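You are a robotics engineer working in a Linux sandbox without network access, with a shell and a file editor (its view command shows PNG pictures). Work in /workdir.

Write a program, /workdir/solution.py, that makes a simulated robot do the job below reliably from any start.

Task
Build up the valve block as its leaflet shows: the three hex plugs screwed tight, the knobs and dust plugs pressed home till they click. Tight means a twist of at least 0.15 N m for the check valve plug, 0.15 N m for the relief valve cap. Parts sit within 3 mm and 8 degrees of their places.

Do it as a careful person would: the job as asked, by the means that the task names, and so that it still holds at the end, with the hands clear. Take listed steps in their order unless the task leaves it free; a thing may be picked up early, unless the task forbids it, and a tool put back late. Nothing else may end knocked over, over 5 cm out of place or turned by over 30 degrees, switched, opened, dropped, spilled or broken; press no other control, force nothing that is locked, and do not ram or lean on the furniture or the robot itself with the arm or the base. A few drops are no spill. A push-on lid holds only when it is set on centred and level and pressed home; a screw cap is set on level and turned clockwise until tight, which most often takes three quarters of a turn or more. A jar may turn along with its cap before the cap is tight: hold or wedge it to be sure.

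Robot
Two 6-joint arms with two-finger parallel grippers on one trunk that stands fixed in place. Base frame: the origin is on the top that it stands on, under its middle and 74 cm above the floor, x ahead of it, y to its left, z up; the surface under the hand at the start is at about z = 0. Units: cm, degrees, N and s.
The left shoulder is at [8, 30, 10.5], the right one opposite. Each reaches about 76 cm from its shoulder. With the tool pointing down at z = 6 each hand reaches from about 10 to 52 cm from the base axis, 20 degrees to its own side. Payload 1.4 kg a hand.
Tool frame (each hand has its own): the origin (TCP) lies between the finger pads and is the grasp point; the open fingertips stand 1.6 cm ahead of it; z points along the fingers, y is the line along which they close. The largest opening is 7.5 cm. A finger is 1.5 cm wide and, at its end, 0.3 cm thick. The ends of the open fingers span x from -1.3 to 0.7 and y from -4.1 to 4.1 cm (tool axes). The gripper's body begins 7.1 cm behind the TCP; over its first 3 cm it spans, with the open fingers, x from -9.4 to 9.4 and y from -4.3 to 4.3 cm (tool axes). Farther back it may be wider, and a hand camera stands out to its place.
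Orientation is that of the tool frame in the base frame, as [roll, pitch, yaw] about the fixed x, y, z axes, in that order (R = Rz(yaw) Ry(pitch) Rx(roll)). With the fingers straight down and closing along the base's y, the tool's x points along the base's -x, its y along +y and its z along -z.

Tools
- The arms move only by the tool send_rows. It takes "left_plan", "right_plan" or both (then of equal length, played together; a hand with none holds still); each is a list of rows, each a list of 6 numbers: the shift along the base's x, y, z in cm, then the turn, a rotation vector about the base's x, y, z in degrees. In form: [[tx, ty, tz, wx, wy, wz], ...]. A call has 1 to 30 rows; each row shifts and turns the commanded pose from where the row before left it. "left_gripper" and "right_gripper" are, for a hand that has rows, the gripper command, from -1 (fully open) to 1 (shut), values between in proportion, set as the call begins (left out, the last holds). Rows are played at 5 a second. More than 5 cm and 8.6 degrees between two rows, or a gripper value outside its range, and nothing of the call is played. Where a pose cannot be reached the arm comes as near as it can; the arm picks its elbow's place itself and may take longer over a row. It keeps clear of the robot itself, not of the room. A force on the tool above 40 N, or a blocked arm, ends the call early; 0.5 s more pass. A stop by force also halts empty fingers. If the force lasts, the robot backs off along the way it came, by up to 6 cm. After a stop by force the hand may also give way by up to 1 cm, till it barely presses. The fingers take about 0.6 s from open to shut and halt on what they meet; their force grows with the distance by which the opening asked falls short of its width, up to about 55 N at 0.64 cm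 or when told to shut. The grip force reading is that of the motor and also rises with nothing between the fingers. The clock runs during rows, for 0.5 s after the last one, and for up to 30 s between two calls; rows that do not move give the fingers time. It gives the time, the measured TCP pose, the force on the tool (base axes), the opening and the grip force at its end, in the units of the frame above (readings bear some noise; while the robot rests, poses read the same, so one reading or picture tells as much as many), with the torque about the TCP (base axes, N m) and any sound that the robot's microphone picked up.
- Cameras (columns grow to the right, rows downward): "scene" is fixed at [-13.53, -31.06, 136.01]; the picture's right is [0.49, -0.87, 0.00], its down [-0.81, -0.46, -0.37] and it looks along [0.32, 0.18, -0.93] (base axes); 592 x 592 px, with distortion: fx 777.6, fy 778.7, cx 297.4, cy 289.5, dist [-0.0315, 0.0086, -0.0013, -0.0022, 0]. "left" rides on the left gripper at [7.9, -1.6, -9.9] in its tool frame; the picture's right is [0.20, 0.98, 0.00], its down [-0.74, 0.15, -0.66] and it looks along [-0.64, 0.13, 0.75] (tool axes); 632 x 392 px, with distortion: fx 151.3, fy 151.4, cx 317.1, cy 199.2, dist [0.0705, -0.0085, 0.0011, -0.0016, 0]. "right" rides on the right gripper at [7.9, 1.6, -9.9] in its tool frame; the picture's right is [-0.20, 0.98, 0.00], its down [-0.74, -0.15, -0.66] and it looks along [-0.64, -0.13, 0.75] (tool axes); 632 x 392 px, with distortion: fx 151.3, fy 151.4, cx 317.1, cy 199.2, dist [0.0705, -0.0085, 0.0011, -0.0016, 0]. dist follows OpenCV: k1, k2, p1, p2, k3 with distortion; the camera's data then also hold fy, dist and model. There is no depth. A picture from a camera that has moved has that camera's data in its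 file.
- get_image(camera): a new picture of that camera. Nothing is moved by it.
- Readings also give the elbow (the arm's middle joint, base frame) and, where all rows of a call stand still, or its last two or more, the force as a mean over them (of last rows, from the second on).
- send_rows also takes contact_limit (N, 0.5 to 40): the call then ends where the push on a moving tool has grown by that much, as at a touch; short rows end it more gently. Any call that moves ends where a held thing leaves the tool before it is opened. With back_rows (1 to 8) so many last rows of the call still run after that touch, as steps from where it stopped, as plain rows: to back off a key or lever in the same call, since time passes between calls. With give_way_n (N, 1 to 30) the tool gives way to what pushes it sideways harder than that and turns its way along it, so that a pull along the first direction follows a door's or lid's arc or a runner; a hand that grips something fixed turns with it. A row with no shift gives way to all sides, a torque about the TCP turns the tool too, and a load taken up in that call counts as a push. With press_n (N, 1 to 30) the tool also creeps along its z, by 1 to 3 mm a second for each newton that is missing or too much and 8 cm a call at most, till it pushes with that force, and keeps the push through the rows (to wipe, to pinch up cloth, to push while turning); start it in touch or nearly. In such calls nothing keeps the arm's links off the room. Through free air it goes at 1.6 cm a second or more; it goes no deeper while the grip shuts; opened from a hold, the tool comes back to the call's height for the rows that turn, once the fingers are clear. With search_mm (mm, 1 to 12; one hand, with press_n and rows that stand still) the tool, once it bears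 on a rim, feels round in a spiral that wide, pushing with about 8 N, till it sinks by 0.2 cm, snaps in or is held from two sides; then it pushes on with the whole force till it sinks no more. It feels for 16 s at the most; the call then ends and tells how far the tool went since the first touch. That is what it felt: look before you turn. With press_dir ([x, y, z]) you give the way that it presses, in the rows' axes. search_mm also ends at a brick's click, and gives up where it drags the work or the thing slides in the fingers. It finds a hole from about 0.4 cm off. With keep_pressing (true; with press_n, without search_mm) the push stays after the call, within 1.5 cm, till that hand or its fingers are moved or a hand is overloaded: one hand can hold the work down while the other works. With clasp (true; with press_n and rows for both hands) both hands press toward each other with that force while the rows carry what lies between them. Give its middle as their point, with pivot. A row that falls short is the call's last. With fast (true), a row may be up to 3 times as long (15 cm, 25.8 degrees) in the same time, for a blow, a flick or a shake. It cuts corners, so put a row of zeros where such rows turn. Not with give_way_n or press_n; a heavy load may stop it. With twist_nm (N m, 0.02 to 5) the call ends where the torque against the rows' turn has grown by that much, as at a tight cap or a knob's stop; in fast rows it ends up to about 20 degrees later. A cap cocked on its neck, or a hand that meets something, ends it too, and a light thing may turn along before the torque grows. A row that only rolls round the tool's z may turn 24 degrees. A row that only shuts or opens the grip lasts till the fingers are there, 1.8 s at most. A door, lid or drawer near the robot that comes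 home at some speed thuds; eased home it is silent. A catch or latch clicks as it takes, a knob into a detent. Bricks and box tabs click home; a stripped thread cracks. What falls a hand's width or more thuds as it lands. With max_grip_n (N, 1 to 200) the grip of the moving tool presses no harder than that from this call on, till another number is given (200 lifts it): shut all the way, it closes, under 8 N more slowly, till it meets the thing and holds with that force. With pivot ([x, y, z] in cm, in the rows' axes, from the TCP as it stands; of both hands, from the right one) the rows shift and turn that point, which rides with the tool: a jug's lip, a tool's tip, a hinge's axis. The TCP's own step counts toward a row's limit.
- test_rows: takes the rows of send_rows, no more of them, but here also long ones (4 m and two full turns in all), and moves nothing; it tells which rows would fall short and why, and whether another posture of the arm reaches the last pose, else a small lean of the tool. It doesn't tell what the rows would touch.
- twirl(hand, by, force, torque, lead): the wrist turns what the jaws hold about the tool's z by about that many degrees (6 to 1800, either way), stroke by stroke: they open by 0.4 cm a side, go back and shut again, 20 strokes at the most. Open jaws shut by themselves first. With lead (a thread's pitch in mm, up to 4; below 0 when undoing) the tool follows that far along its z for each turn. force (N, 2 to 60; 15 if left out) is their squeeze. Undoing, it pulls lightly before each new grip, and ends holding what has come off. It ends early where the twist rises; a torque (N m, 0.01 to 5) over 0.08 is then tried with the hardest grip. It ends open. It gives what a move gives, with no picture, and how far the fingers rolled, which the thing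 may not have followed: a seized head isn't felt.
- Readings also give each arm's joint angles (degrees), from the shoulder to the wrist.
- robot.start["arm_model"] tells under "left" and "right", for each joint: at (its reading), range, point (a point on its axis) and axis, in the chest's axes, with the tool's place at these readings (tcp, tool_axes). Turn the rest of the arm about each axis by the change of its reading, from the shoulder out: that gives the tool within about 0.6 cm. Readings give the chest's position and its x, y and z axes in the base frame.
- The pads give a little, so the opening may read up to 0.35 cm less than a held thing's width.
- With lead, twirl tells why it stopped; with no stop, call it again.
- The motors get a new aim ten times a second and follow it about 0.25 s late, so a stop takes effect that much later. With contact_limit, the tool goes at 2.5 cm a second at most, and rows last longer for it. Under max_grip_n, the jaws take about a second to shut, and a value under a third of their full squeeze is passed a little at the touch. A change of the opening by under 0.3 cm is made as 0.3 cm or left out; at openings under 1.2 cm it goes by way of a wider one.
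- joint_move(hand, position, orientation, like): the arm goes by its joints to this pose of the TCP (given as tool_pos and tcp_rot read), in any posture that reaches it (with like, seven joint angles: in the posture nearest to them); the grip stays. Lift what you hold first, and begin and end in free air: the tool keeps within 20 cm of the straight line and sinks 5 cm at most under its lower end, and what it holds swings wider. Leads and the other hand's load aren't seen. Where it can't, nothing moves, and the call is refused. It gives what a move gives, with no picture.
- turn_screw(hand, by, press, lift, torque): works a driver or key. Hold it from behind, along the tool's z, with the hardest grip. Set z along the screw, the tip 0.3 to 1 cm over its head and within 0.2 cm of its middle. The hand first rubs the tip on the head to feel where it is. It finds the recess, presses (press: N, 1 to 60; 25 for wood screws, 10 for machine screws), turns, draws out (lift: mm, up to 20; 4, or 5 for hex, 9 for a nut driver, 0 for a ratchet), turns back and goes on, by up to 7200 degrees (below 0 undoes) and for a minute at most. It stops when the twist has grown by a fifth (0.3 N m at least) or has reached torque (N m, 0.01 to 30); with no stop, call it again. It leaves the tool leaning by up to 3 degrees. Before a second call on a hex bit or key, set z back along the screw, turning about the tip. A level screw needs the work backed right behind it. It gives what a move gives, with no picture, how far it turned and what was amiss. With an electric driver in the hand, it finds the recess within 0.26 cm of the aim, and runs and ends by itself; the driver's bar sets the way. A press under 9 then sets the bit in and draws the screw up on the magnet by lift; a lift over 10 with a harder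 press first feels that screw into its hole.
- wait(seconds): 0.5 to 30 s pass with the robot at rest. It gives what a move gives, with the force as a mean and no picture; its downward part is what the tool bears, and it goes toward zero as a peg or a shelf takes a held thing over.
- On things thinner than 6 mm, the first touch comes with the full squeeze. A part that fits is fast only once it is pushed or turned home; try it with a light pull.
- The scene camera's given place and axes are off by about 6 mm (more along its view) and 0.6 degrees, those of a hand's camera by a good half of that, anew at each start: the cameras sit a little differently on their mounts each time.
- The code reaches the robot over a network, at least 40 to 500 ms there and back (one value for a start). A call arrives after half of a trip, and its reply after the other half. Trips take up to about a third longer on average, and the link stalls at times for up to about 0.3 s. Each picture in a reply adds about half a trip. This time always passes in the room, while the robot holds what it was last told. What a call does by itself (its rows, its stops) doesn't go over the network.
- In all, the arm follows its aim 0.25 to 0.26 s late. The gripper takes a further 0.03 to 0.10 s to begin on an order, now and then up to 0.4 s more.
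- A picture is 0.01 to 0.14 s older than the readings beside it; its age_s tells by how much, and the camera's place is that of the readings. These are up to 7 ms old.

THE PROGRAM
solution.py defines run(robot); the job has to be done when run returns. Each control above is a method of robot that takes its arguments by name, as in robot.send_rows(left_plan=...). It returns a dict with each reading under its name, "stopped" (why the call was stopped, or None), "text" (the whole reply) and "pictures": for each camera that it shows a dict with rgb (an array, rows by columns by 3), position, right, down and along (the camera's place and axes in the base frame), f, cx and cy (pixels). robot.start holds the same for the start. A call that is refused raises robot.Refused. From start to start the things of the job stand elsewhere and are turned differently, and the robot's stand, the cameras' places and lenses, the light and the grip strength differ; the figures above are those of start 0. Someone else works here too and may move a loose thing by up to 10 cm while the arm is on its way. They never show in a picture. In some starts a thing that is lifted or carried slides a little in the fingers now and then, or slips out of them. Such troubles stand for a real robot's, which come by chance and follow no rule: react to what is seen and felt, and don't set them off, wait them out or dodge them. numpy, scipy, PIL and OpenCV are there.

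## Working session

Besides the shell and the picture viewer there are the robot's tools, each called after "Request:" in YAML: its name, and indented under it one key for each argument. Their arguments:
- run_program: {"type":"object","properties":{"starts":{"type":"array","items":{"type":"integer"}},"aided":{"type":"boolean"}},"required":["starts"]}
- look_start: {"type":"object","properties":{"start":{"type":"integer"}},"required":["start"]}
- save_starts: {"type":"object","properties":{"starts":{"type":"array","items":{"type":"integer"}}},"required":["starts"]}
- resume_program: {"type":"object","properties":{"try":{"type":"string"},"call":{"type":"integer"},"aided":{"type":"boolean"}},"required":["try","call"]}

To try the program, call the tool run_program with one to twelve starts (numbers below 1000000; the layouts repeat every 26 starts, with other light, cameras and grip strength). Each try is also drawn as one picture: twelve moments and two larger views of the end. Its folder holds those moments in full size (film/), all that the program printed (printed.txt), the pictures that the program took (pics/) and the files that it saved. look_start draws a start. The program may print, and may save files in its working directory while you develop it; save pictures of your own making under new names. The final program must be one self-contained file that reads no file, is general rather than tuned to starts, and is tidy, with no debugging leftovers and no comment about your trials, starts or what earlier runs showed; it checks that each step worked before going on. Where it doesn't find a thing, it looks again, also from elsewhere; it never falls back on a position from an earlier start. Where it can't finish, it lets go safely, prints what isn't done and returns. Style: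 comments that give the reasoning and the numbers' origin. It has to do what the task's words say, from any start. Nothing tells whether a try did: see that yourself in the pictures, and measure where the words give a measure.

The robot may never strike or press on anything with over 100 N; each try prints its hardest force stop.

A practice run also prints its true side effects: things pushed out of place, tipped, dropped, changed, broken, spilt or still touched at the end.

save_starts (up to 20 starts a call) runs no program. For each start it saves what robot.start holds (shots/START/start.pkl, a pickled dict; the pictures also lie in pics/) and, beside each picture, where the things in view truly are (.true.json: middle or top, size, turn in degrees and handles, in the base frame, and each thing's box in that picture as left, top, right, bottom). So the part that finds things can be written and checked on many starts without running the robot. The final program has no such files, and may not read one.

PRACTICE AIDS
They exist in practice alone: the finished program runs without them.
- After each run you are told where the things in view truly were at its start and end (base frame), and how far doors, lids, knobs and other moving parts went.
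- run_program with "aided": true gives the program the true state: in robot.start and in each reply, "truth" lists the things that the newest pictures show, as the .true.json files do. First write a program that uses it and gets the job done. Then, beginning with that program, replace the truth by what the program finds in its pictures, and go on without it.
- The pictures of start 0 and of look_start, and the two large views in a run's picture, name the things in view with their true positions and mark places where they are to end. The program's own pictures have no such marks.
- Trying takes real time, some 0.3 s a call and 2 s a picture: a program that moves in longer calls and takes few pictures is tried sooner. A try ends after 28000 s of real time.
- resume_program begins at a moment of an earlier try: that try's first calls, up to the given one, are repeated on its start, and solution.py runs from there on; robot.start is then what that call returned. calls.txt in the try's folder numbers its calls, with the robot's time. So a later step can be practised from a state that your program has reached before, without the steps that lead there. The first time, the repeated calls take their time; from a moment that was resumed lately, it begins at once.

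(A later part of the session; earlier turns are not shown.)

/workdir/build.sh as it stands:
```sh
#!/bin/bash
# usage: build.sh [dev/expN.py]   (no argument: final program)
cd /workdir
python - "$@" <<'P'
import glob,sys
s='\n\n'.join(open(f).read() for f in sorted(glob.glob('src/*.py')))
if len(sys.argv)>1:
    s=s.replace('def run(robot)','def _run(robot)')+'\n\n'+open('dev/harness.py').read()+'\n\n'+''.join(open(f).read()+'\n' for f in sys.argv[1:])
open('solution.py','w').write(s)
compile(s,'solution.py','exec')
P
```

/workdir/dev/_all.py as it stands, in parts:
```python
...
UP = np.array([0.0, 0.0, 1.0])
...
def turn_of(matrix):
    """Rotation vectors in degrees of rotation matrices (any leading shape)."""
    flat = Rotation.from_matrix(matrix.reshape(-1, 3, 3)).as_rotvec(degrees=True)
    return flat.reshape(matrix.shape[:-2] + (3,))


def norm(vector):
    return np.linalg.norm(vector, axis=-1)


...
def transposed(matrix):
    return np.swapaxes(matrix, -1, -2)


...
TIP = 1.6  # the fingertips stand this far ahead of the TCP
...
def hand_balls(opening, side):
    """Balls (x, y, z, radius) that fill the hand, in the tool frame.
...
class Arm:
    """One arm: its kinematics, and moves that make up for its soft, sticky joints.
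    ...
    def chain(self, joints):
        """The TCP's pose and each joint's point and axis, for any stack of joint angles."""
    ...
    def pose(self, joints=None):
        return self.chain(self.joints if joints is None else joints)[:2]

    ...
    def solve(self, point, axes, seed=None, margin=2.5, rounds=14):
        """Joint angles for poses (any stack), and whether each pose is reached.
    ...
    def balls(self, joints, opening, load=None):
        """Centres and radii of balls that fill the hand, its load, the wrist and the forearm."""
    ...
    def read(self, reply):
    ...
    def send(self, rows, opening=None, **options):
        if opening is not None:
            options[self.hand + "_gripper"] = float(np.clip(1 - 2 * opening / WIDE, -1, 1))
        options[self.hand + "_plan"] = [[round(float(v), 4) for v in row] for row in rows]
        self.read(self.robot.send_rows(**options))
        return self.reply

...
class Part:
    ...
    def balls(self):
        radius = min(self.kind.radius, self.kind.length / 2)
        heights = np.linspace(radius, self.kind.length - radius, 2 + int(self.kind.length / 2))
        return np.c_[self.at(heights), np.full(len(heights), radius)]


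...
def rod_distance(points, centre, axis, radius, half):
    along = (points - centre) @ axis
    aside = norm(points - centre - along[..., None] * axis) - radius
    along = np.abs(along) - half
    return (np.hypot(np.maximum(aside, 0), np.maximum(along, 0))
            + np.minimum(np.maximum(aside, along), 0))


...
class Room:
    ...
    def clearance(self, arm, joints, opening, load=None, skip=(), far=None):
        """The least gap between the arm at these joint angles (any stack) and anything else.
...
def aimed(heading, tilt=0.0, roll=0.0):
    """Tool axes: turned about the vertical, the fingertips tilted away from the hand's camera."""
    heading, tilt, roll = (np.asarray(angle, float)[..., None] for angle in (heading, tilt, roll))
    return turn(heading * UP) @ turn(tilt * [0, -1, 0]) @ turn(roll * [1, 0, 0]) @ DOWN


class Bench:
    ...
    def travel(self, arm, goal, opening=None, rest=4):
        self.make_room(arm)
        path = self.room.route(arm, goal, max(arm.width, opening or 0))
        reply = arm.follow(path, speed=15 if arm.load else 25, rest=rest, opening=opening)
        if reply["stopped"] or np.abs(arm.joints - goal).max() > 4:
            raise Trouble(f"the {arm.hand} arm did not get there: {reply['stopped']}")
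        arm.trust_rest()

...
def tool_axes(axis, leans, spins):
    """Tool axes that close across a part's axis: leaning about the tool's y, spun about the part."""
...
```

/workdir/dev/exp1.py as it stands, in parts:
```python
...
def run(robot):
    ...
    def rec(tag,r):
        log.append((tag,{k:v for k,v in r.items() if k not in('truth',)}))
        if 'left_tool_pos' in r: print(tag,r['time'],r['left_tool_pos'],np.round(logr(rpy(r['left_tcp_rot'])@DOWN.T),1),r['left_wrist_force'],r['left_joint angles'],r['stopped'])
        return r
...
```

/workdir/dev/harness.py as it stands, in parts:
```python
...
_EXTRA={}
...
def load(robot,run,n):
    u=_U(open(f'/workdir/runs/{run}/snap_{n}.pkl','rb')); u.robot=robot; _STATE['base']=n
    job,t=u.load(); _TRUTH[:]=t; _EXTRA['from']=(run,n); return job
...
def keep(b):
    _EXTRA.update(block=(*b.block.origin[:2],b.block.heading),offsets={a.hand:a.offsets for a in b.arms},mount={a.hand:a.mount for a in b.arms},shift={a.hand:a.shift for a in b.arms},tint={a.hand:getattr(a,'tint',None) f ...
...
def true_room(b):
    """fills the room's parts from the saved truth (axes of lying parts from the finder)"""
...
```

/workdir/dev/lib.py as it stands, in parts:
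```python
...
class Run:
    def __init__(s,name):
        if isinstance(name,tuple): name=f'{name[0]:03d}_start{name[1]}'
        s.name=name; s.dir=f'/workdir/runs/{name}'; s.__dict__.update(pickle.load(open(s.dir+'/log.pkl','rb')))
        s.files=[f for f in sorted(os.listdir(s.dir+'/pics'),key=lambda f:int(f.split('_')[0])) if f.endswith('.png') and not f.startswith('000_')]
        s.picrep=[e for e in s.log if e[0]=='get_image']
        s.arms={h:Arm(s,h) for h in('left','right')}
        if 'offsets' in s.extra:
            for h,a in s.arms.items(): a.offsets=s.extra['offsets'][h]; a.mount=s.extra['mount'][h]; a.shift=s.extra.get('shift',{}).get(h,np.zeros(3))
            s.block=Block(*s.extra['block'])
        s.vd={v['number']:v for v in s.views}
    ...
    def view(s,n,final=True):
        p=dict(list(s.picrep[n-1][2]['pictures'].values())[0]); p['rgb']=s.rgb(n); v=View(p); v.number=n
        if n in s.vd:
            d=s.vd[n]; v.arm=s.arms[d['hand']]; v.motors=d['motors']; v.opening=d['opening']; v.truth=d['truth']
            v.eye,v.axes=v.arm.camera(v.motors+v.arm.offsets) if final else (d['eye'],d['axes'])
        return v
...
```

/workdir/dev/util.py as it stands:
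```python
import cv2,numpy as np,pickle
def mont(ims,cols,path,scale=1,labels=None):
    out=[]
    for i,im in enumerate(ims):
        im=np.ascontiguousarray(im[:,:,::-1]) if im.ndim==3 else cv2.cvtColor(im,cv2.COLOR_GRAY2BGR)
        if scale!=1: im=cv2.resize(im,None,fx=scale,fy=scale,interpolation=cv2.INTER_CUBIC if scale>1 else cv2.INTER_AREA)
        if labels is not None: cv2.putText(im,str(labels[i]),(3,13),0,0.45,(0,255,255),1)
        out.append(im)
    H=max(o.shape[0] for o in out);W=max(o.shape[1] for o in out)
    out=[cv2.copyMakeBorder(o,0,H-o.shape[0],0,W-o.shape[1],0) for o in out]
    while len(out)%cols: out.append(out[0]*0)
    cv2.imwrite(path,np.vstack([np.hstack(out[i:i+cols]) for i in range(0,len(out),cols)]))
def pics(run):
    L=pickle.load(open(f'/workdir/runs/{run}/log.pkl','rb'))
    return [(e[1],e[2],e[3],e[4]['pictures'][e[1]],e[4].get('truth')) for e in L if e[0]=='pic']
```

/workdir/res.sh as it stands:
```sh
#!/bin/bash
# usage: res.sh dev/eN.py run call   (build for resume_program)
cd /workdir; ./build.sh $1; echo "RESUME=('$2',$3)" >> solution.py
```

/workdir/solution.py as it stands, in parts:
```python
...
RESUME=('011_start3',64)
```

Request:
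resume_program:
  try: "011_start3"
  call: 64
  aided: true

```text
start 3: the program ran to its end; ended at 298 s after 105 calls; force stops 0; side effects: none; picture: runs/013_start3/film.png
truly, at the start (base frame, cm): steel ball middle [33.1, 29.5, 2.8], turned 54.0 degrees; check spring middle [13.4, 30.5, 1.0], turned -95.0 degrees; check valve o-ring middle [20.8, 30.7, 2.9], turned -84.0 degrees; return spring middle [41.0, 12.7, 1.1], turned 79.0 degrees; valve spool middle [38.7, 26.5, 4.5], turned -84.0 degrees; steel ball middle [48.9, -26.3, 1.0], turned -39.0 degrees; check spring middle [40.7, -38.2, 1.0], turned -169.0 degrees; check valve o-ring middle [19.1, -31.6, 2.9], turned -93.0 degrees; return spring middle [33.6, 6.7, 1.1], turned -5.0 degrees; valve spool middle [36.8, -26.4, 4.5], turned -93.0 degrees; relief poppet middle [25.7, 22.5, 2.7], turned 32.0 degrees; relief spring middle [47.1, 27.1, 1.4], turned -50.0 degrees; relief valve o-ring middle [30.7, -32.3, 2.9], turned -93.0 degrees; check valve plug middle [34.5, -12.4, 1.4], turned 74.0 degrees; spool knob middle [32.1, 24.3, 3.1], turned 170.0 degrees; check valve plug middle [24.3, -40.5, 1.4], turned -85.0 degrees
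truly, at the end (base frame, cm): steel ball middle [23.5, 6.4, 2.5], turned 24.0 degrees; check spring middle [13.4, 30.5, 1.0], turned -95.0 degrees; check valve o-ring middle [20.8, 30.7, 2.9], turned -84.0 degrees; return spring middle [41.0, 12.7, 1.1], turned 79.0 degrees; steel ball middle [23.6, -6.8, 2.5], turned 20.0 degrees; check spring middle [23.6, -6.9, 4.1], turned -110.0 degrees; check valve o-ring middle [19.1, -31.6, 2.9], turned -93.0 degrees; return spring middle [33.6, 6.7, 1.1], turned -5.0 degrees; valve spool middle [36.8, -26.4, 4.5], turned -93.0 degrees; relief poppet middle [25.7, 22.5, 2.7], turned 32.0 degrees; relief spring middle [47.1, 27.1, 1.4], turned -50.0 degrees; relief valve o-ring middle [30.7, -32.3, 2.9], turned -93.0 degrees; check valve plug middle [34.5, -12.4, 1.4], turned 74.0 degrees; spool knob middle [32.1, 24.3, 3.1], turned 170.0 degrees; dust plug middle [14.5, 20.2, 1.2], turned 121.0 degrees; check valve plug middle [24.3, -40.5, 1.4], turned -85.0 degrees
calls 105 pics 20 cpu 4
```

```bash
cd /workdir; cat runs/013_start3/notes.txt
```

```text
[6 p1 140s] take steel ball left [ 0.  0. -1.] True (array([-0.04,  0.01, -0.07]), np.float64(0.09127571283616277))
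[7 p1 143s]   width 1.76 16.2 [ 0.04 -0.    1.22]
[9 p2 145s]   in hand truth [-0.03 -0.02  1.22] 1 1.76
[18 p3 160s]   hover 169 0.97 err [-0.03 -0.06 -0.03] False (array([ 0.06, -0.02,  0.05]), np.float64(0.1103960951104282))
[19 p3 162s]   down [ 0.01  0.04 -0.24] [0.4, -0.3, 0.4] 1.76
[23 p5 166s]   truth after (array([-2.55,  6.67, -4.  ]), 0, [1.5, 3.4])
[23 p5 166s] SNAP 87 steel ball
[33 p6 187s] take steel ball right [ 0.5   0.   -0.87] False (array([-0.02,  0.07, -0.13]), np.float64(0.37229636079832007))
[34 p6 190s]   width 1.76 16.1 [-0.04 -0.01  1.29]
[36 p7 192s]   in hand truth [-0.15  0.18  1.52] 24 1.76
[45 p8 208s]   hover 242 0.91 err [ 0.35  0.03 -0.14] False (array([-0.04,  0.05,  0.17]), np.float64(0.3147977784655028))
[46 p8 209s]   down [-0.37 -0.11 -0.22] [-0.3, -0.5, 0.0] 1.76
[50 p10 213s]   truth after (array([-2.46, -6.43, -4.  ]), 23, [1.1, 3.8])
[50 p10 213s] SNAP 114 steel ball
[50 p10 213s] TROUBLE relief poppet no way to take the relief poppet
[60 p11 225s] take check spring left [ 0.26  0.   -0.97] False (array([-0.7 , -0.78, -3.6 ]), np.float64(2.9144293513480553))
[61 p11 229s]   width 0.0 7.9 [0.04 0.25 5.47]
[63 p12 230s]   in hand truth [-1.15  0.1   4.14] 0 0.0
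[72 p13 246s]   hover 246 0.91 err [ 0.07 -0.06 -0.1 ] False (array([ 0.11,  0.34, -0.04]), np.float64(1.6003558972005818))
[73 p13 248s]   down [-0.09 -0.48 -0.96] [0.0, 0.3, 1.8] 0.0
[77 p15 252s]   truth after (array([-12.62,  30.78,  -5.5 ]), 0, [0.0, 2.0])
[77 p15 252s] SNAP 141 check spring
[87 p16 270s] take check spring right [ 0.  0. -1.] False (array([ 0.05,  0.01, -0.08]), np.float64(0.14773162450284363))
[88 p16 273s]   width 1.72 16.6 [-0.05  0.02  1.83]
[90 p17 275s]   in hand truth [-0.07  0.04  1.92] 1 1.72
[100 p18 292s]   hover 179 0.97 err [ 0.07  0.05 -0.06] False (array([0.01, 0.  , 0.15]), np.float64(0.3068864055305665))
[101 p18 294s]   down [-0.12 -0.11 -0.47] [2.0, 1.8, 5.3] 1.72
[105 p20 298s]   truth after (array([-2.46, -6.63, -2.4 ]), 5, [3.0, 5.2])
[105 p20 298s] SNAP 169 check spring
[105 p20 298s] TROUBLE relief spring no way to take the relief spring
```

```bash
cd /workdir/dev; cat > a.py <<'P'
from lib import *
r=Run((13,3))
for i in range(51,55):
    e=r.log[i]
    if e[0]=='send_rows': print(i+1,[k for k in e[1]],e[2]['left_joint angles'],e[2]['text'][:330].replace('\n',' | '))
for h,c,q0,path,q1,push,rest in r.extra['moves']:
    if 51<=c<=55: print(c,q0,path[-1],q1)
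print(r.arms['left'].limits.T)
for h,c,q0,path,q1,push,rest in r.extra['moves']:
    if c in list(range(10,20))+list(range(37,47))+list(range(92,102)):
        a=r.arms[h]; f=lambda q:(lambda p,A:p+A@[0,0,TIP])(*a.pose(q))
        print(c,'want',path[-1]-q0,'got',q1-q0,'miss',f(path[-1])-f(q1))
P
python a.py
```

```text
Traceback (most recent call last):
  File "/workdir/dev/a.py", line 2, in <module>
    r=Run((13,3))
  File "/workdir/dev/lib.py", line 17, in __init__
    s.arms={h:Arm(s,h) for h in('left','right')}
              ~~~^^^^^
  File "/workdir/dev/_all.py", line 191, in __init__
    self.lens = View(robot.start["pictures"][hand])
                     ~~~~~~~~~~~~~~~~~~~~~~~^^^^^^
KeyError: 'left'
```

```bash
cd /workdir/dev; python - <<'P'
s=open('lib.py').read()
s=s.replace("        s.arms={h:Arm(s,h) for h in('left','right')}\n","""        e=s.extra
        while 'from' in e:
            d=pickle.load(open(f"/workdir/runs/{e['from'][0]}/log.pkl",'rb')); s.start=d['start']; e=d['extra']
        s.arms={h:Arm(s,h) for h in('left','right')}
        for h,t in s.extra.get('tint',{}).items(): s.arms[h].tint=t
""")
s=s.replace("s.picrep=[e for e in s.log if e[0]=='get_image']","s.picrep=[e for e in s.log if e[0]=='get_image']; s.files=s.files[len(s.files)-len(s.picrep):]")
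open('lib.py','w').write(s)
P
ls ../runs/013_start3/pics | head -5; python a.py
```

```text
084_right.json
084_right.png
087_left.json
087_left.png
095_left.json
52 ['left_gripper', 'left_plan'] [-33.8, -18.5, 0.0, 138.0, 75.6, 81.5, 26.6] time: 219.2 | left_tool_pos: [15.05, 30.77, 6.96] | left_tcp_rot: [-179.4, -17.3, -118.6] | left_wrist_force: [0.6, -0.4, 0.6] | left_torque: [0.0, 0.02, -0.03] | left_width: 3.37 | left_grasp_force: 0.1 | left_joint angles: [-33.8, -18.5, 0.0, 138.0, 75.6, 81.5, 26.6] | left_elbow: [0.7, 26.51, 35.49] | left hand out of reach, approached as far 
54 ['left_plan'] [-33.8, -18.4, 0.0, 138.6, 74.9, 81.3, 27.3] time: 220.2 | left_tool_pos: [15.14, 30.69, 6.73] | left_tcp_rot: [-179.4, -17.3, -117.8] | left_wrist_force: [-0.2, 1.7, 1.4] | left_torque: [0.01, 0.03, -0.05] | left_width: 3.37 | left_grasp_force: 0.0 | left_joint angles: [-33.8, -18.4, 0.0, 138.6, 74.9, 81.3, 27.3] | left_elbow: [0.7, 26.51, 35.49] | left hand out of reach, approached as far
55 ['left_plan'] [-33.8, -18.4, 0.0, 138.6, 74.9, 81.3, 27.4] time: 221.0 | left_tool_pos: [15.15, 30.68, 6.72] | left_tcp_rot: [-179.4, -17.3, -117.7] | left_wrist_force: [0.4, 0.5, 1.6] | left_torque: [-0.02, 0.03, -0.07] | left_width: 3.37 | left_grasp_force: 0.1 | left_joint angles: [-33.8, -18.4, 0.0, 138.6, 74.9, 81.3, 27.4] | left_elbow: [0.7, 26.51, 35.49] | left hand out of reach, approached as far
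51 [33.66 20.68 92.51 85.96 66.34 49.79] [  6. -25. 100.  84.  90.   0.] [  6.46 -25.4  100.19  84.16  90.18   0.63]
52 [-30.03 -25.9  100.53  83.42  90.32  -0.07] [-33.28 -18.28 140.75  71.    83.32  25.92] [-33.27 -18.58 138.03  72.06  84.04  23.28]
54 [-33.27 -18.58 138.03  72.06  83.95  23.49] [-33.28 -15.76 144.95  64.28  83.32  25.92] [-33.27 -18.53 138.53  71.39  83.82  24.08]
55 [-33.27 -18.53 138.53  71.39  83.82  24.08] [-33.28 -14.99 145.93  62.52  83.32  25.92] [-33.27 -18.53 138.56  71.35  83.8   24.18]
[[-148.  -88.    2.  -88.    2. -118.]
 [ 173.  118.  175.   88.  178.  118.]]
10 want [ 47.86   2.22 -11.79   8.9   -0.01  17.83] got [ 48.17   2.32 -11.77   9.26  -0.17  17.71] miss [ 0.27 -0.    0.02]
11 want [-0.31  0.12  2.22 -2.81  0.16  0.12] got [-0.17  0.21  2.33 -2.82  0.2   0.25] miss [0.09 0.   0.08]
13 want [-0.24 -0.04  0.67 -0.74 -0.12 -0.23] got [-0.16 -0.06  0.93 -1.09 -0.15 -0.14] miss [0.03 0.05 0.11]
14 want [-0.07  0.02 -0.26  0.34  0.02 -0.09] got [-0.    0.    0.    0.18 -0.01 -0.1 ] miss [ 0.07 -0.01  0.1 ]
15 want [-0.07  0.02 -0.26  0.17  0.03  0.01] got [0.   0.   0.   0.12 0.   0.  ] miss [ 0.11 -0.06  0.09]
16 want [-0.07  0.02 -0.26  0.05  0.03  0.01] got [ 0.   -0.02 -0.02  0.    0.    0.  ] miss [ 0.1  -0.05  0.08]
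17 want [-0.07  0.04 -0.25  0.05  0.03  0.01] got [-0.03  0.   -0.03  0.    0.    0.  ] miss [ 0.08 -0.05  0.06]
18 want [-0.04  0.04 -0.22  0.05  0.03  0.01] got [-0.    0.01 -0.06  0.    0.    0.  ] miss [ 0.06 -0.02  0.05]
19 want [-0.04  0.2   0.99 -1.28  0.03  0.01] got [ 0.    0.09  1.26 -1.56  0.    0.  ] miss [0.03 0.01 0.07]
37 want [ 44.85 -26.53  28.72   3.81   4.16 -16.1 ] got [ 44.96 -26.25  29.22   3.26   4.22 -15.89] miss [ 0.07 -0.01  0.35]
38 want [-0.11  0.3   1.27 -1.8  -0.07 -0.21] got [-0.05  0.1   1.56 -2.02  0.    0.  ] miss [0.05 0.01 0.04]
40 want [ 0.23 -0.34  1.07 -0.74 -0.16  0.12] got [ 0.12 -0.03  1.21 -0.87  0.    0.19] miss [-0.04  0.09  0.22]
41 want [ 0.12 -0.31 -0.14  0.14 -0.16 -0.07] got [ 0.   -0.02  0.    0.    0.    0.  ] miss [-0.04  0.09  0.21]
42 want [ 0.12 -0.29 -0.14  0.14 -0.16 -0.07] got [ 0.    0.05 -0.05  0.02  0.   -0.07] miss [-0.05  0.08  0.21]
43 want [ 0.12 -0.34 -0.09  0.12 -0.16 -0.  ] got [ 0.02  0.01 -0.06  0.04  0.    0.  ] miss [-0.05  0.07  0.19]
44 want [ 0.1  -0.35 -0.03  0.08 -0.16 -0.  ] got [ 0.06 -0.04 -0.04  0.    0.    0.  ] miss [-0.05  0.04  0.17]
45 want [ 0.04 -0.3   0.01  0.08 -0.16 -0.  ] got [ 0.    0.03 -0.01  0.04  0.    0.  ] miss [-0.04  0.05  0.17]
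46 want [ 0.04  0.04  0.92 -1.24 -0.16  0.  ] got [ 0.02  0.17  1.12 -1.39  0.    0.02] miss [0.02 0.08 0.16]
92 want [ 67.34 -15.55   8.25   6.75   0.02   7.23] got [ 67.6  -14.51   8.65   6.7    0.15   7.33] miss [0.2  0.11 0.62]
93 want [-0.26 -0.84  1.86 -2.42 -0.12 -0.09] got [-0.15 -0.16  1.72 -2.29 -0.16 -0.01] miss [ 0.07 -0.03  0.25]
95 want [-0.07 -0.76  1.03 -0.93  0.04 -0.02] got [-0.03 -0.44  1.33 -1.27  0.13 -0.01] miss [0.   0.02 0.28]
96 want [-0.04 -0.32 -0.3   0.33 -0.09 -0.01] got [ 0.    0.   -0.15  0.44 -0.01  0.  ] miss [0.08 0.11 0.19]
97 want [-0.04 -0.32 -0.15 -0.1  -0.07 -0.01] got [-0.03  0.02 -0.05 -0.31 -0.08  0.  ] miss [-0.01 -0.03  0.21]
98 want [-0.01 -0.34 -0.09  0.21  0.   -0.01] got [ 0.    0.02 -0.08  0.29  0.    0.  ] miss [0.04 0.04 0.16]
99 want [-0.01 -0.36 -0.01 -0.07  0.   -0.01] got [ 0.   -0.01  0.   -0.1   0.    0.  ] miss [0.01 0.01 0.16]
100 want [-0.01 -0.35 -0.01  0.03  0.   -0.01] got [ 0.   -0.02 -0.    0.    0.    0.  ] miss [0.01 0.   0.15]
101 want [-0.01  0.01  2.1  -2.42  0.   -0.01] got [ 0.   -0.36  1.58 -1.56  0.    0.  ] miss [ 0.06  0.07 -0.42]
```

```bash
cd /workdir/dev; cat > a.py <<'P'
from lib import *
r=Run((13,3))
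print(r.log[51][2]['text'][-420:]); print([k for k in r.log[51][2]])
a=r.arms['left']; q=np.array([-33.27,-18.53,138.56,71.35,83.8,24.18]); p,A,P,S=a.chain(q); print(p,P)
c,rad=a.balls(q,3.4); 
d=rod_distance(c,a.base,UP,5,13.5)-rad; i=d.argmin(); print(d[i],hand_balls(3.4,1)[min(i,len(c)-5)])
ims=[r.view(n).rgb for n in (3,5,18,20)]
mont(ims,2,'../v/a.png')
P
python a.py; grep -l test_rows *.py; grep -n "test_rows" -A6 exp*.py | head -30
```

```text
[24.3, -27.77, 22.97]
right_tcp_rot: [178.6, 24.3, -174.0]
right_wrist_force: [0.7, 0.8, 1.9]
right_torque: [0.06, 0.03, 0.0]
right_width: 2.77
right_grasp_force: 0.2
right_joint angles: [5.6, -25.6, 0.0, 99.9, 81.4, 88.4, -0.4]
right_elbow: [-3.4, -30.91, 34.29]
left joints allow a turn about the tool's z of: [30.0, 0.0]
chest position: [0.0, 0.0, 10.5]
chest axes: [[1.0, 0.0, 0.0], [0.0, 1.0, 0.0], [0.0, 0.0, 1.0]]
['stopped', 'text', 'time', 'left_tool_pos', 'left_tcp_rot', 'left_wrist_force', 'left_torque', 'left_width', 'left_grasp_force', 'left_joint angles', 'left_elbow', 'left hand out of reach, approached as far as the arm can', 'right_tool_pos', 'right_tcp_rot', 'right_wrist_force', 'right_torque', 'right_width', 'right_grasp_force', 'right_joint angles', 'right_elbow', "left joints allow a turn about the tool's z of", 'chest position', 'chest axes', 'truth', 'pictures']
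[14.2  31.49  6.34] [[ 4.54 29.43  6.76]
 [ 6.21 30.53 10.85]
 [-0.8  25.92 35.88]
 [19.44 39.21 28.82]
 [21.45 40.53 20.78]
 [17.85 37.71 18.13]]
1.2859019094697577 [0.51 1.85 1.6  0.15]
```

View /workdir/v/a.png

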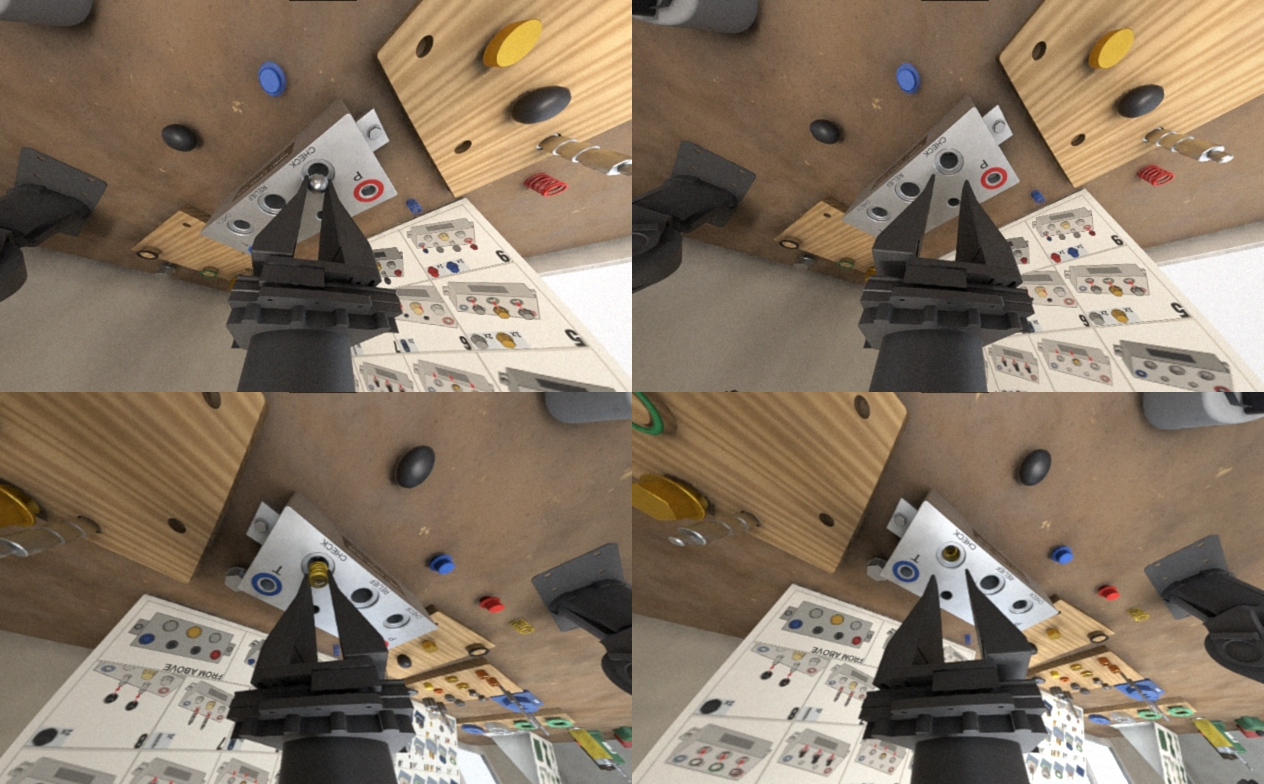

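```bash
cd /workdir; cat > dev/e5.py <<'P'
def _main(robot):
    b=load(robot,*RESUME); b.__class__=Handler; true_room(b); arm=b.arms[0]; rnd=np.random.default_rng(0)
    q,ok=arm.solve([22,30,10],aimed(0)); b.travel(arm,q,3.4); D=[]
    n=6000; az=rnd.uniform(-75,75,n); r=rnd.uniform(6,13,n)
    P=np.c_[6+r*np.cos(np.radians(az)),30+r*np.sin(np.radians(az)),rnd.uniform(1.8,5,n)]
    A=tool_axes(UP,rnd.uniform(-40,40,n),rnd.uniform(0,360,n)); Q,ok=arm.solve(P,A)
    b.room.parts=[]; b.room.trays=[]; b.room.kit=[]
    g=b.room.clearance(arm,Q,3.4); ok&=g>-0.8
    print(ok.sum())
    p0,A0=arm.pose(arm.command)
    for i in np.flatnonzero(ok)[:260]:
        p,a=arm.pose(Q[i]-arm.offsets); w=arm.pose(arm.command+(Q[i]-arm.offsets-arm.command)*np.linspace(0,1,5)[:,None])
        rows=np.c_[np.diff(w[0],axis=0),turn_of(w[1][1:]@transposed(w[1][:-1]))]
        t=robot.test_rows(left_plan=rows.round(3).tolist()); D.append((Q[i]-arm.offsets,g[i],t['text']))
    _EXTRA['D']=D; keep(b)
P
./res.sh dev/e5.py 011_start3 64
```

```text
(no output)
```

Request:
resume_program:
  try: "011_start3"
  call: 64

```text
start 3: the program ran to its end; ended at 164 s after 262 calls; force stops 0; side effects: none; picture: runs/014_start3/film.png
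truly, at the start (base frame, cm): steel ball middle [33.1, 29.5, 2.8], turned 54.0 degrees; check spring middle [13.4, 30.5, 1.0], turned -95.0 degrees; check valve o-ring middle [20.8, 30.7, 2.9], turned -84.0 degrees; return spring middle [41.0, 12.7, 1.1], turned 79.0 degrees; valve spool middle [38.7, 26.5, 4.5], turned -84.0 degrees; steel ball middle [48.9, -26.3, 1.0], turned -39.0 degrees; check spring middle [40.7, -38.2, 1.0], turned -169.0 degrees; check valve o-ring middle [19.1, -31.6, 2.9], turned -93.0 degrees; return spring middle [33.6, 6.7, 1.1], turned -5.0 degrees; valve spool middle [36.8, -26.4, 4.5], turned -93.0 degrees; relief poppet middle [25.7, 22.5, 2.7], turned 32.0 degrees; relief spring middle [47.1, 27.1, 1.4], turned -50.0 degrees; relief valve o-ring middle [30.7, -32.3, 2.9], turned -93.0 degrees; check valve plug middle [34.5, -12.4, 1.4], turned 74.0 degrees; spool knob middle [32.1, 24.3, 3.1], turned 170.0 degrees; check valve plug middle [24.3, -40.5, 1.4], turned -85.0 degrees
truly, at the end (base frame, cm): steel ball middle [33.1, 29.5, 2.8], turned 54.0 degrees; check spring middle [13.4, 30.5, 1.0], turned -95.0 degrees; check valve o-ring middle [20.8, 30.7, 2.9], turned -84.0 degrees; return spring middle [41.0, 12.7, 1.1], turned 79.0 degrees; valve spool middle [38.7, 26.5, 4.5], turned -84.0 degrees; steel ball middle [48.9, -26.3, 1.0], turned -39.0 degrees; check spring middle [40.7, -38.2, 1.0], turned -169.0 degrees; check valve o-ring middle [19.1, -31.6, 2.9], turned -93.0 degrees; valve spool middle [36.8, -26.4, 4.5], turned -93.0 degrees; relief poppet middle [25.7, 22.5, 2.7], turned 32.0 degrees; relief spring middle [47.1, 27.1, 1.4], turned -50.0 degrees; relief valve o-ring middle [30.7, -32.3, 2.9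], turned -93.0 degrees; check valve plug middle [34.5, -12.4, 1.4], turned 74.0 degrees; spool knob middle [32.1, 24.3, 3.1], turned 170.0 degrees; check valve plug middle [24.3, -40.5, 1.4], turned -85.0 degrees; spool knob middle [12.9, -4.6, 1.3], turned -145.0 degrees
1665
calls 262 pics 0 cpu 2
```

```bash
cd /workdir/dev; cat > a.py <<'P'
from lib import *
import re,collections
r=Run((14,3)); D=r.extra['D']
C=collections.Counter(re.sub(r'-?[\d.]+','#',t)[:400] for q,g,t in D)
for k,v in C.most_common(6): print(v,k)
print([t for q,g,t in D if 'short' in t][:2]); print(r.log[-1][2].keys())
P
python a.py
```

```text
138 every row is in reach
53 left hand would fall short: row # (row #: the arm would meet the robot's body; short by # cm and # degrees; no clear posture reaches the last pose from here; it does with the tool turned by [#, #, #] degrees about the base axes)
29 left hand would fall short: row # (row #: the arm would meet the robot's body; short by # cm and # degrees; no clear posture reaches the last pose from here)
20 left hand would fall short: row #, #, # (row #: the arm would meet the robot's body; short by # cm and # degrees; no clear posture reaches the last pose from here; it does with the tool turned by [#, #, #] degrees about the base axes)
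9 left hand would fall short: row #, # (row #: the arm would meet the robot's body; short by # cm and # degrees; no clear posture reaches the last pose from here; it does with the tool turned by [#, #, #] degrees about the base axes)
4 left hand would fall short: row #, # (row #: the arm would meet the robot's body; short by # cm and # degrees; no clear posture reaches the last pose from here)
["left hand would fall short: row 3, 4 (row 3: the arm would meet the robot's body; short by 1.3 cm and 4.0 degrees; no clear posture reaches the last pose from here)", "left hand would fall short: row 4 (row 4: the arm would meet the robot's body; short by 0.8 cm and 6.0 degrees; no clear posture reaches the last pose from here; it does with the tool turned by [-14.0, 1.0, 4.0] degrees about the base axes)"]
dict_keys(['stopped', 'text', 'left hand would fall short', 'pictures'])
```

```bash
cd /workdir/dev; cat > a.py <<'P'
from lib import *
import matplotlib; matplotlib.use('Agg'); import matplotlib.pyplot as plt
r=Run((14,3)); D=r.extra['D']; a=Arm(r,'left')
Q=np.array([d[0] for d in D]); ok=np.array(['every' in d[2] for d in D]); p,A,P,S=a.chain(Q)
hb=hand_balls(3.4,1); c=p[:,None]+hb[:,:3]@transposed(A); rad=hb[:,3]
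grp={'tips':hb[:,2]>-1.2,'fing':(hb[:,2]<=-1.2)&(hb[:,2]>-6),'body':(hb[:,2]<-6)&(hb[:,0]<1),'cam':hb[:,0]>1.9}
def seg(c,a0,a1):
    a0,a1=a0[:,None],a1[:,None]; s=np.clip(((c-a0)*(a1-a0)).sum(-1)/norm(a1-a0)**2,0,1); return norm(c-a0-s[...,None]*(a1-a0))
F={}
for g,m in grp.items():
    F[g+'-base']=(rod_distance(c[:,m],a.base,UP,0,13.5)-rad[m]).min(1)
    F[g+'-upper']=(seg(c[:,m],P[:,1],P[:,2])-rad[m]).min(1)
    F[g+'-fore']=(seg(c[:,m],P[:,2],P[:,3])-rad[m]).min(1)
F['r']=norm((p-a.base)[:,:2]); F['J4']=Q[:,3]; F['J3']=Q[:,2]; F['J5']=Q[:,4]
for k,v in F.items(): print(k,'ok',np.percentile(v[ok],[0,3,50]),'bad',np.percentile(v[~ok],[0,50,97,100]))
fig,ax=plt.subplots(1,3,figsize=(13,4))
for x,(k1,k2) in zip(ax,[('tips-base','fing-base'),('tips-base','cam-upper'),('cam-base','body-base')]):
    x.scatter(F[k1],F[k2],c=np.where(ok,'g','r'),s=9); x.set_xlabel(k1); x.set_ylabel(k2)
plt.tight_layout(); plt.savefig('../v/a.png',dpi=80)
P
python a.py
```

```text
Traceback (most recent call last):
  File "/workdir/dev/a.py", line 2, in <module>
    import matplotlib; matplotlib.use('Agg'); import matplotlib.pyplot as plt
    ^^^^^^^^^^^^^^^^^
ModuleNotFoundError: No module named 'matplotlib'
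```

```bash
cd /workdir/dev; sed -i '/matplotlib/d; /^fig,ax/,$d' a.py; cat >> a.py <<'P'
import itertools
best=[]
for k1,k2 in itertools.combinations(F,2):
    t1=np.percentile(F[k1],np.arange(0,80,2)); t2=np.percentile(F[k2],np.arange(0,80,2))
    pr=(F[k1]>=t1[:,None,None])&(F[k2]>=t2[:,None]); e=(pr!=ok).sum(-1); i,j=np.unravel_index(e.argmin(),e.shape); best.append((e.min(),k1,round(t1[i],2),k2,round(t2[j],2)))
print(sorted(best)[:5])
P
python a.py
```

```text
tips-base ok [5.35 6.39 9.48] bad [ 5.32  7.83 10.07 10.43]
tips-upper ok [5.91 7.38 9.84] bad [ 5.94  8.4  10.77 12.04]
tips-fore ok [21.46 21.81 22.46] bad [21.27 22.52 22.68 22.7 ]
fing-base ok [5.97 6.46 8.61] bad [ 4.82  6.27  9.26 11.02]
fing-upper ok [4.54 4.86 7.12] bad [3.04 4.77 8.35 9.81]
fing-fore ok [15.79 15.99 16.84] bad [15.55 16.83 17.08 17.09]
body-base ok [5.57 6.08 8.59] bad [ 4.49  5.85 10.54 12.41]
body-upper ok [4.14 4.34 6.81] bad [ 2.75  4.08  8.72 10.28]
body-fore ok [5.32 5.37 5.51] bad [5.27 5.51 5.53 5.53]
cam-base ok [ 5.73  6.27 10.09] bad [ 3.67  8.38 13.66 14.41]
cam-upper ok [3.69 4.06 8.18] bad [ 2.87  7.24 12.42 12.81]
cam-fore ok [10.52 11.21 12.16] bad [10.67 12.66 14.13 14.28]
r ok [ 7.64  8.55 11.79] bad [ 7.46 10.25 12.9  13.58]
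J4 ok [54.07 58.42 67.25] bad [50.06 66.87 74.11 80.25]
J3 ok [120.34 124.18 141.51] bad [129.72 147.47 155.84 162.52]
J5 ok [62.18 67.97 86.88] bad [ 53.85  86.72 115.04 123.02]
[(np.int64(36), 'body-base', np.float64(6.32), 'cam-base', np.float64(5.83)), (np.int64(39), 'body-upper', np.float64(4.36), 'cam-base', np.float64(5.83)), (np.int64(39), 'fing-base', np.float64(6.79), 'cam-base', np.float64(5.83)), (np.int64(42), 'body-base', np.float64(6.32), 'cam-upper', np.float64(3.54)), (np.int64(44), 'body-upper', np.float64(4.64), 'cam-upper', np.float64(3.54))]
```

```bash
cd /workdir/dev; sed -i '/^import itertools/,$d; /^for k,v in F.items/d' a.py; cat >> a.py <<'P'
def gap(x):
    s=x[:20].reshape(5,4); cc=p[:,None]+s[:,:3]@transposed(A)
    g1=seg(cc,np.tile(a.base,(len(p),1)),np.tile(a.base+x[20]*UP,(len(p),1)))-x[21]; g2=seg(cc,P[:,1],P[:,2])-4.5
    return (np.minimum(g1,g2)-s[:,3]).reshape(len(p),-1)
def loss(x):
    g=gap(x); m=-np.log(np.exp(-g*6).sum(1))/6
    return np.logaddexp(0,-m*np.where(ok,1,-1)*5).sum()+0.05*((x-x0)**2).sum()
x0=np.array([0,0,0,1, -8,3,-7,1.5, -8,-3,-7,1.5, 7.9,-1.6,-10,1.5, -4,0,-10,3, 10,5.])
res=minimize(loss,x0,method='BFGS'); x=res.x; print(x[:20].reshape(5,4),x[20:],((gap(x).min(1)>0)!=ok).sum())
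g=gap(x); print(np.bincount(g[~ok].argmin(1)))
bad=~ok&(F['body-base']>6.3)&(F['cam-base']>5.8); print(np.c_[Q[bad],F['r'][bad],F['tips-base'][bad],F['cam-upper'][bad],F['body-upper'][bad],g.min(1)[bad]][:14])
P
python a.py
```

```text
[[  2.1    7.81   7.    -4.79]
 [ -7.43   5.53 -10.3    1.71]
 [ -8.05  -2.88  -7.02   1.36]
 [  6.19  -3.    -8.04   1.42]
 [ -1.49   0.15  -6.01   4.93]] [9.97 6.39] 31
[ 3 14  0 37 68]
[[ -60.82  -36.03  148.17   61.23  108.08   65.82   12.54   10.02    9.26    4.91    0.85]
 [ -39.28  -10.04  138.91   70.38   99.44  -33.04   10.38    8.05    5.78    6.52    0.17]
 [ -92.68  -18.39  149.46   63.18   73.82   55.11   11.49    8.81   10.17    4.74    0.1 ]
 [ -74.26  -34.66  148.69   60.5    65.92  -63.29   12.56   10.17    6.15    5.     -0.51]
 [ -96.72    6.15  138.39   68.56   69.07   32.64   11.98    9.68   10.2     7.55    2.33]
 [  83.65   14.78  134.59   70.     99.88  -13.22    8.97    6.53    3.35    8.95   -0.79]
 [ -91.88   -8.78  144.02   68.52   79.99   23.15    7.82    5.48    6.02    4.65   -1.06]
 [  88.21   -0.07  138.85   71.28  104.58  -27.2     9.86    7.51    5.02    6.47   -0.27]
 [ -50.98  -26.46  146.15   68.7   107.54  106.94   12.23    9.63   12.48    5.58    0.66]
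 [  90.48    0.79  145.35   66.83  115.4   -36.45   11.47    8.85    6.98    5.34    0.71]
 [-110.7     1.71  142.22   65.18   65.88   41.12   12.88   10.43   11.61    7.06    2.19]
 [ -89.25   10.25  135.55   69.18   77.38   19.51   10.05    7.58    7.19    8.46   -0.3 ]
 [ -79.93  -17.33  146.82   60.42   85.     25.79    9.48    7.46    5.91    5.41    0.01]
 [ -81.8    -8.63  137.96   70.04   80.1    28.15   10.57    8.28    8.16    7.04    0.11]]
```

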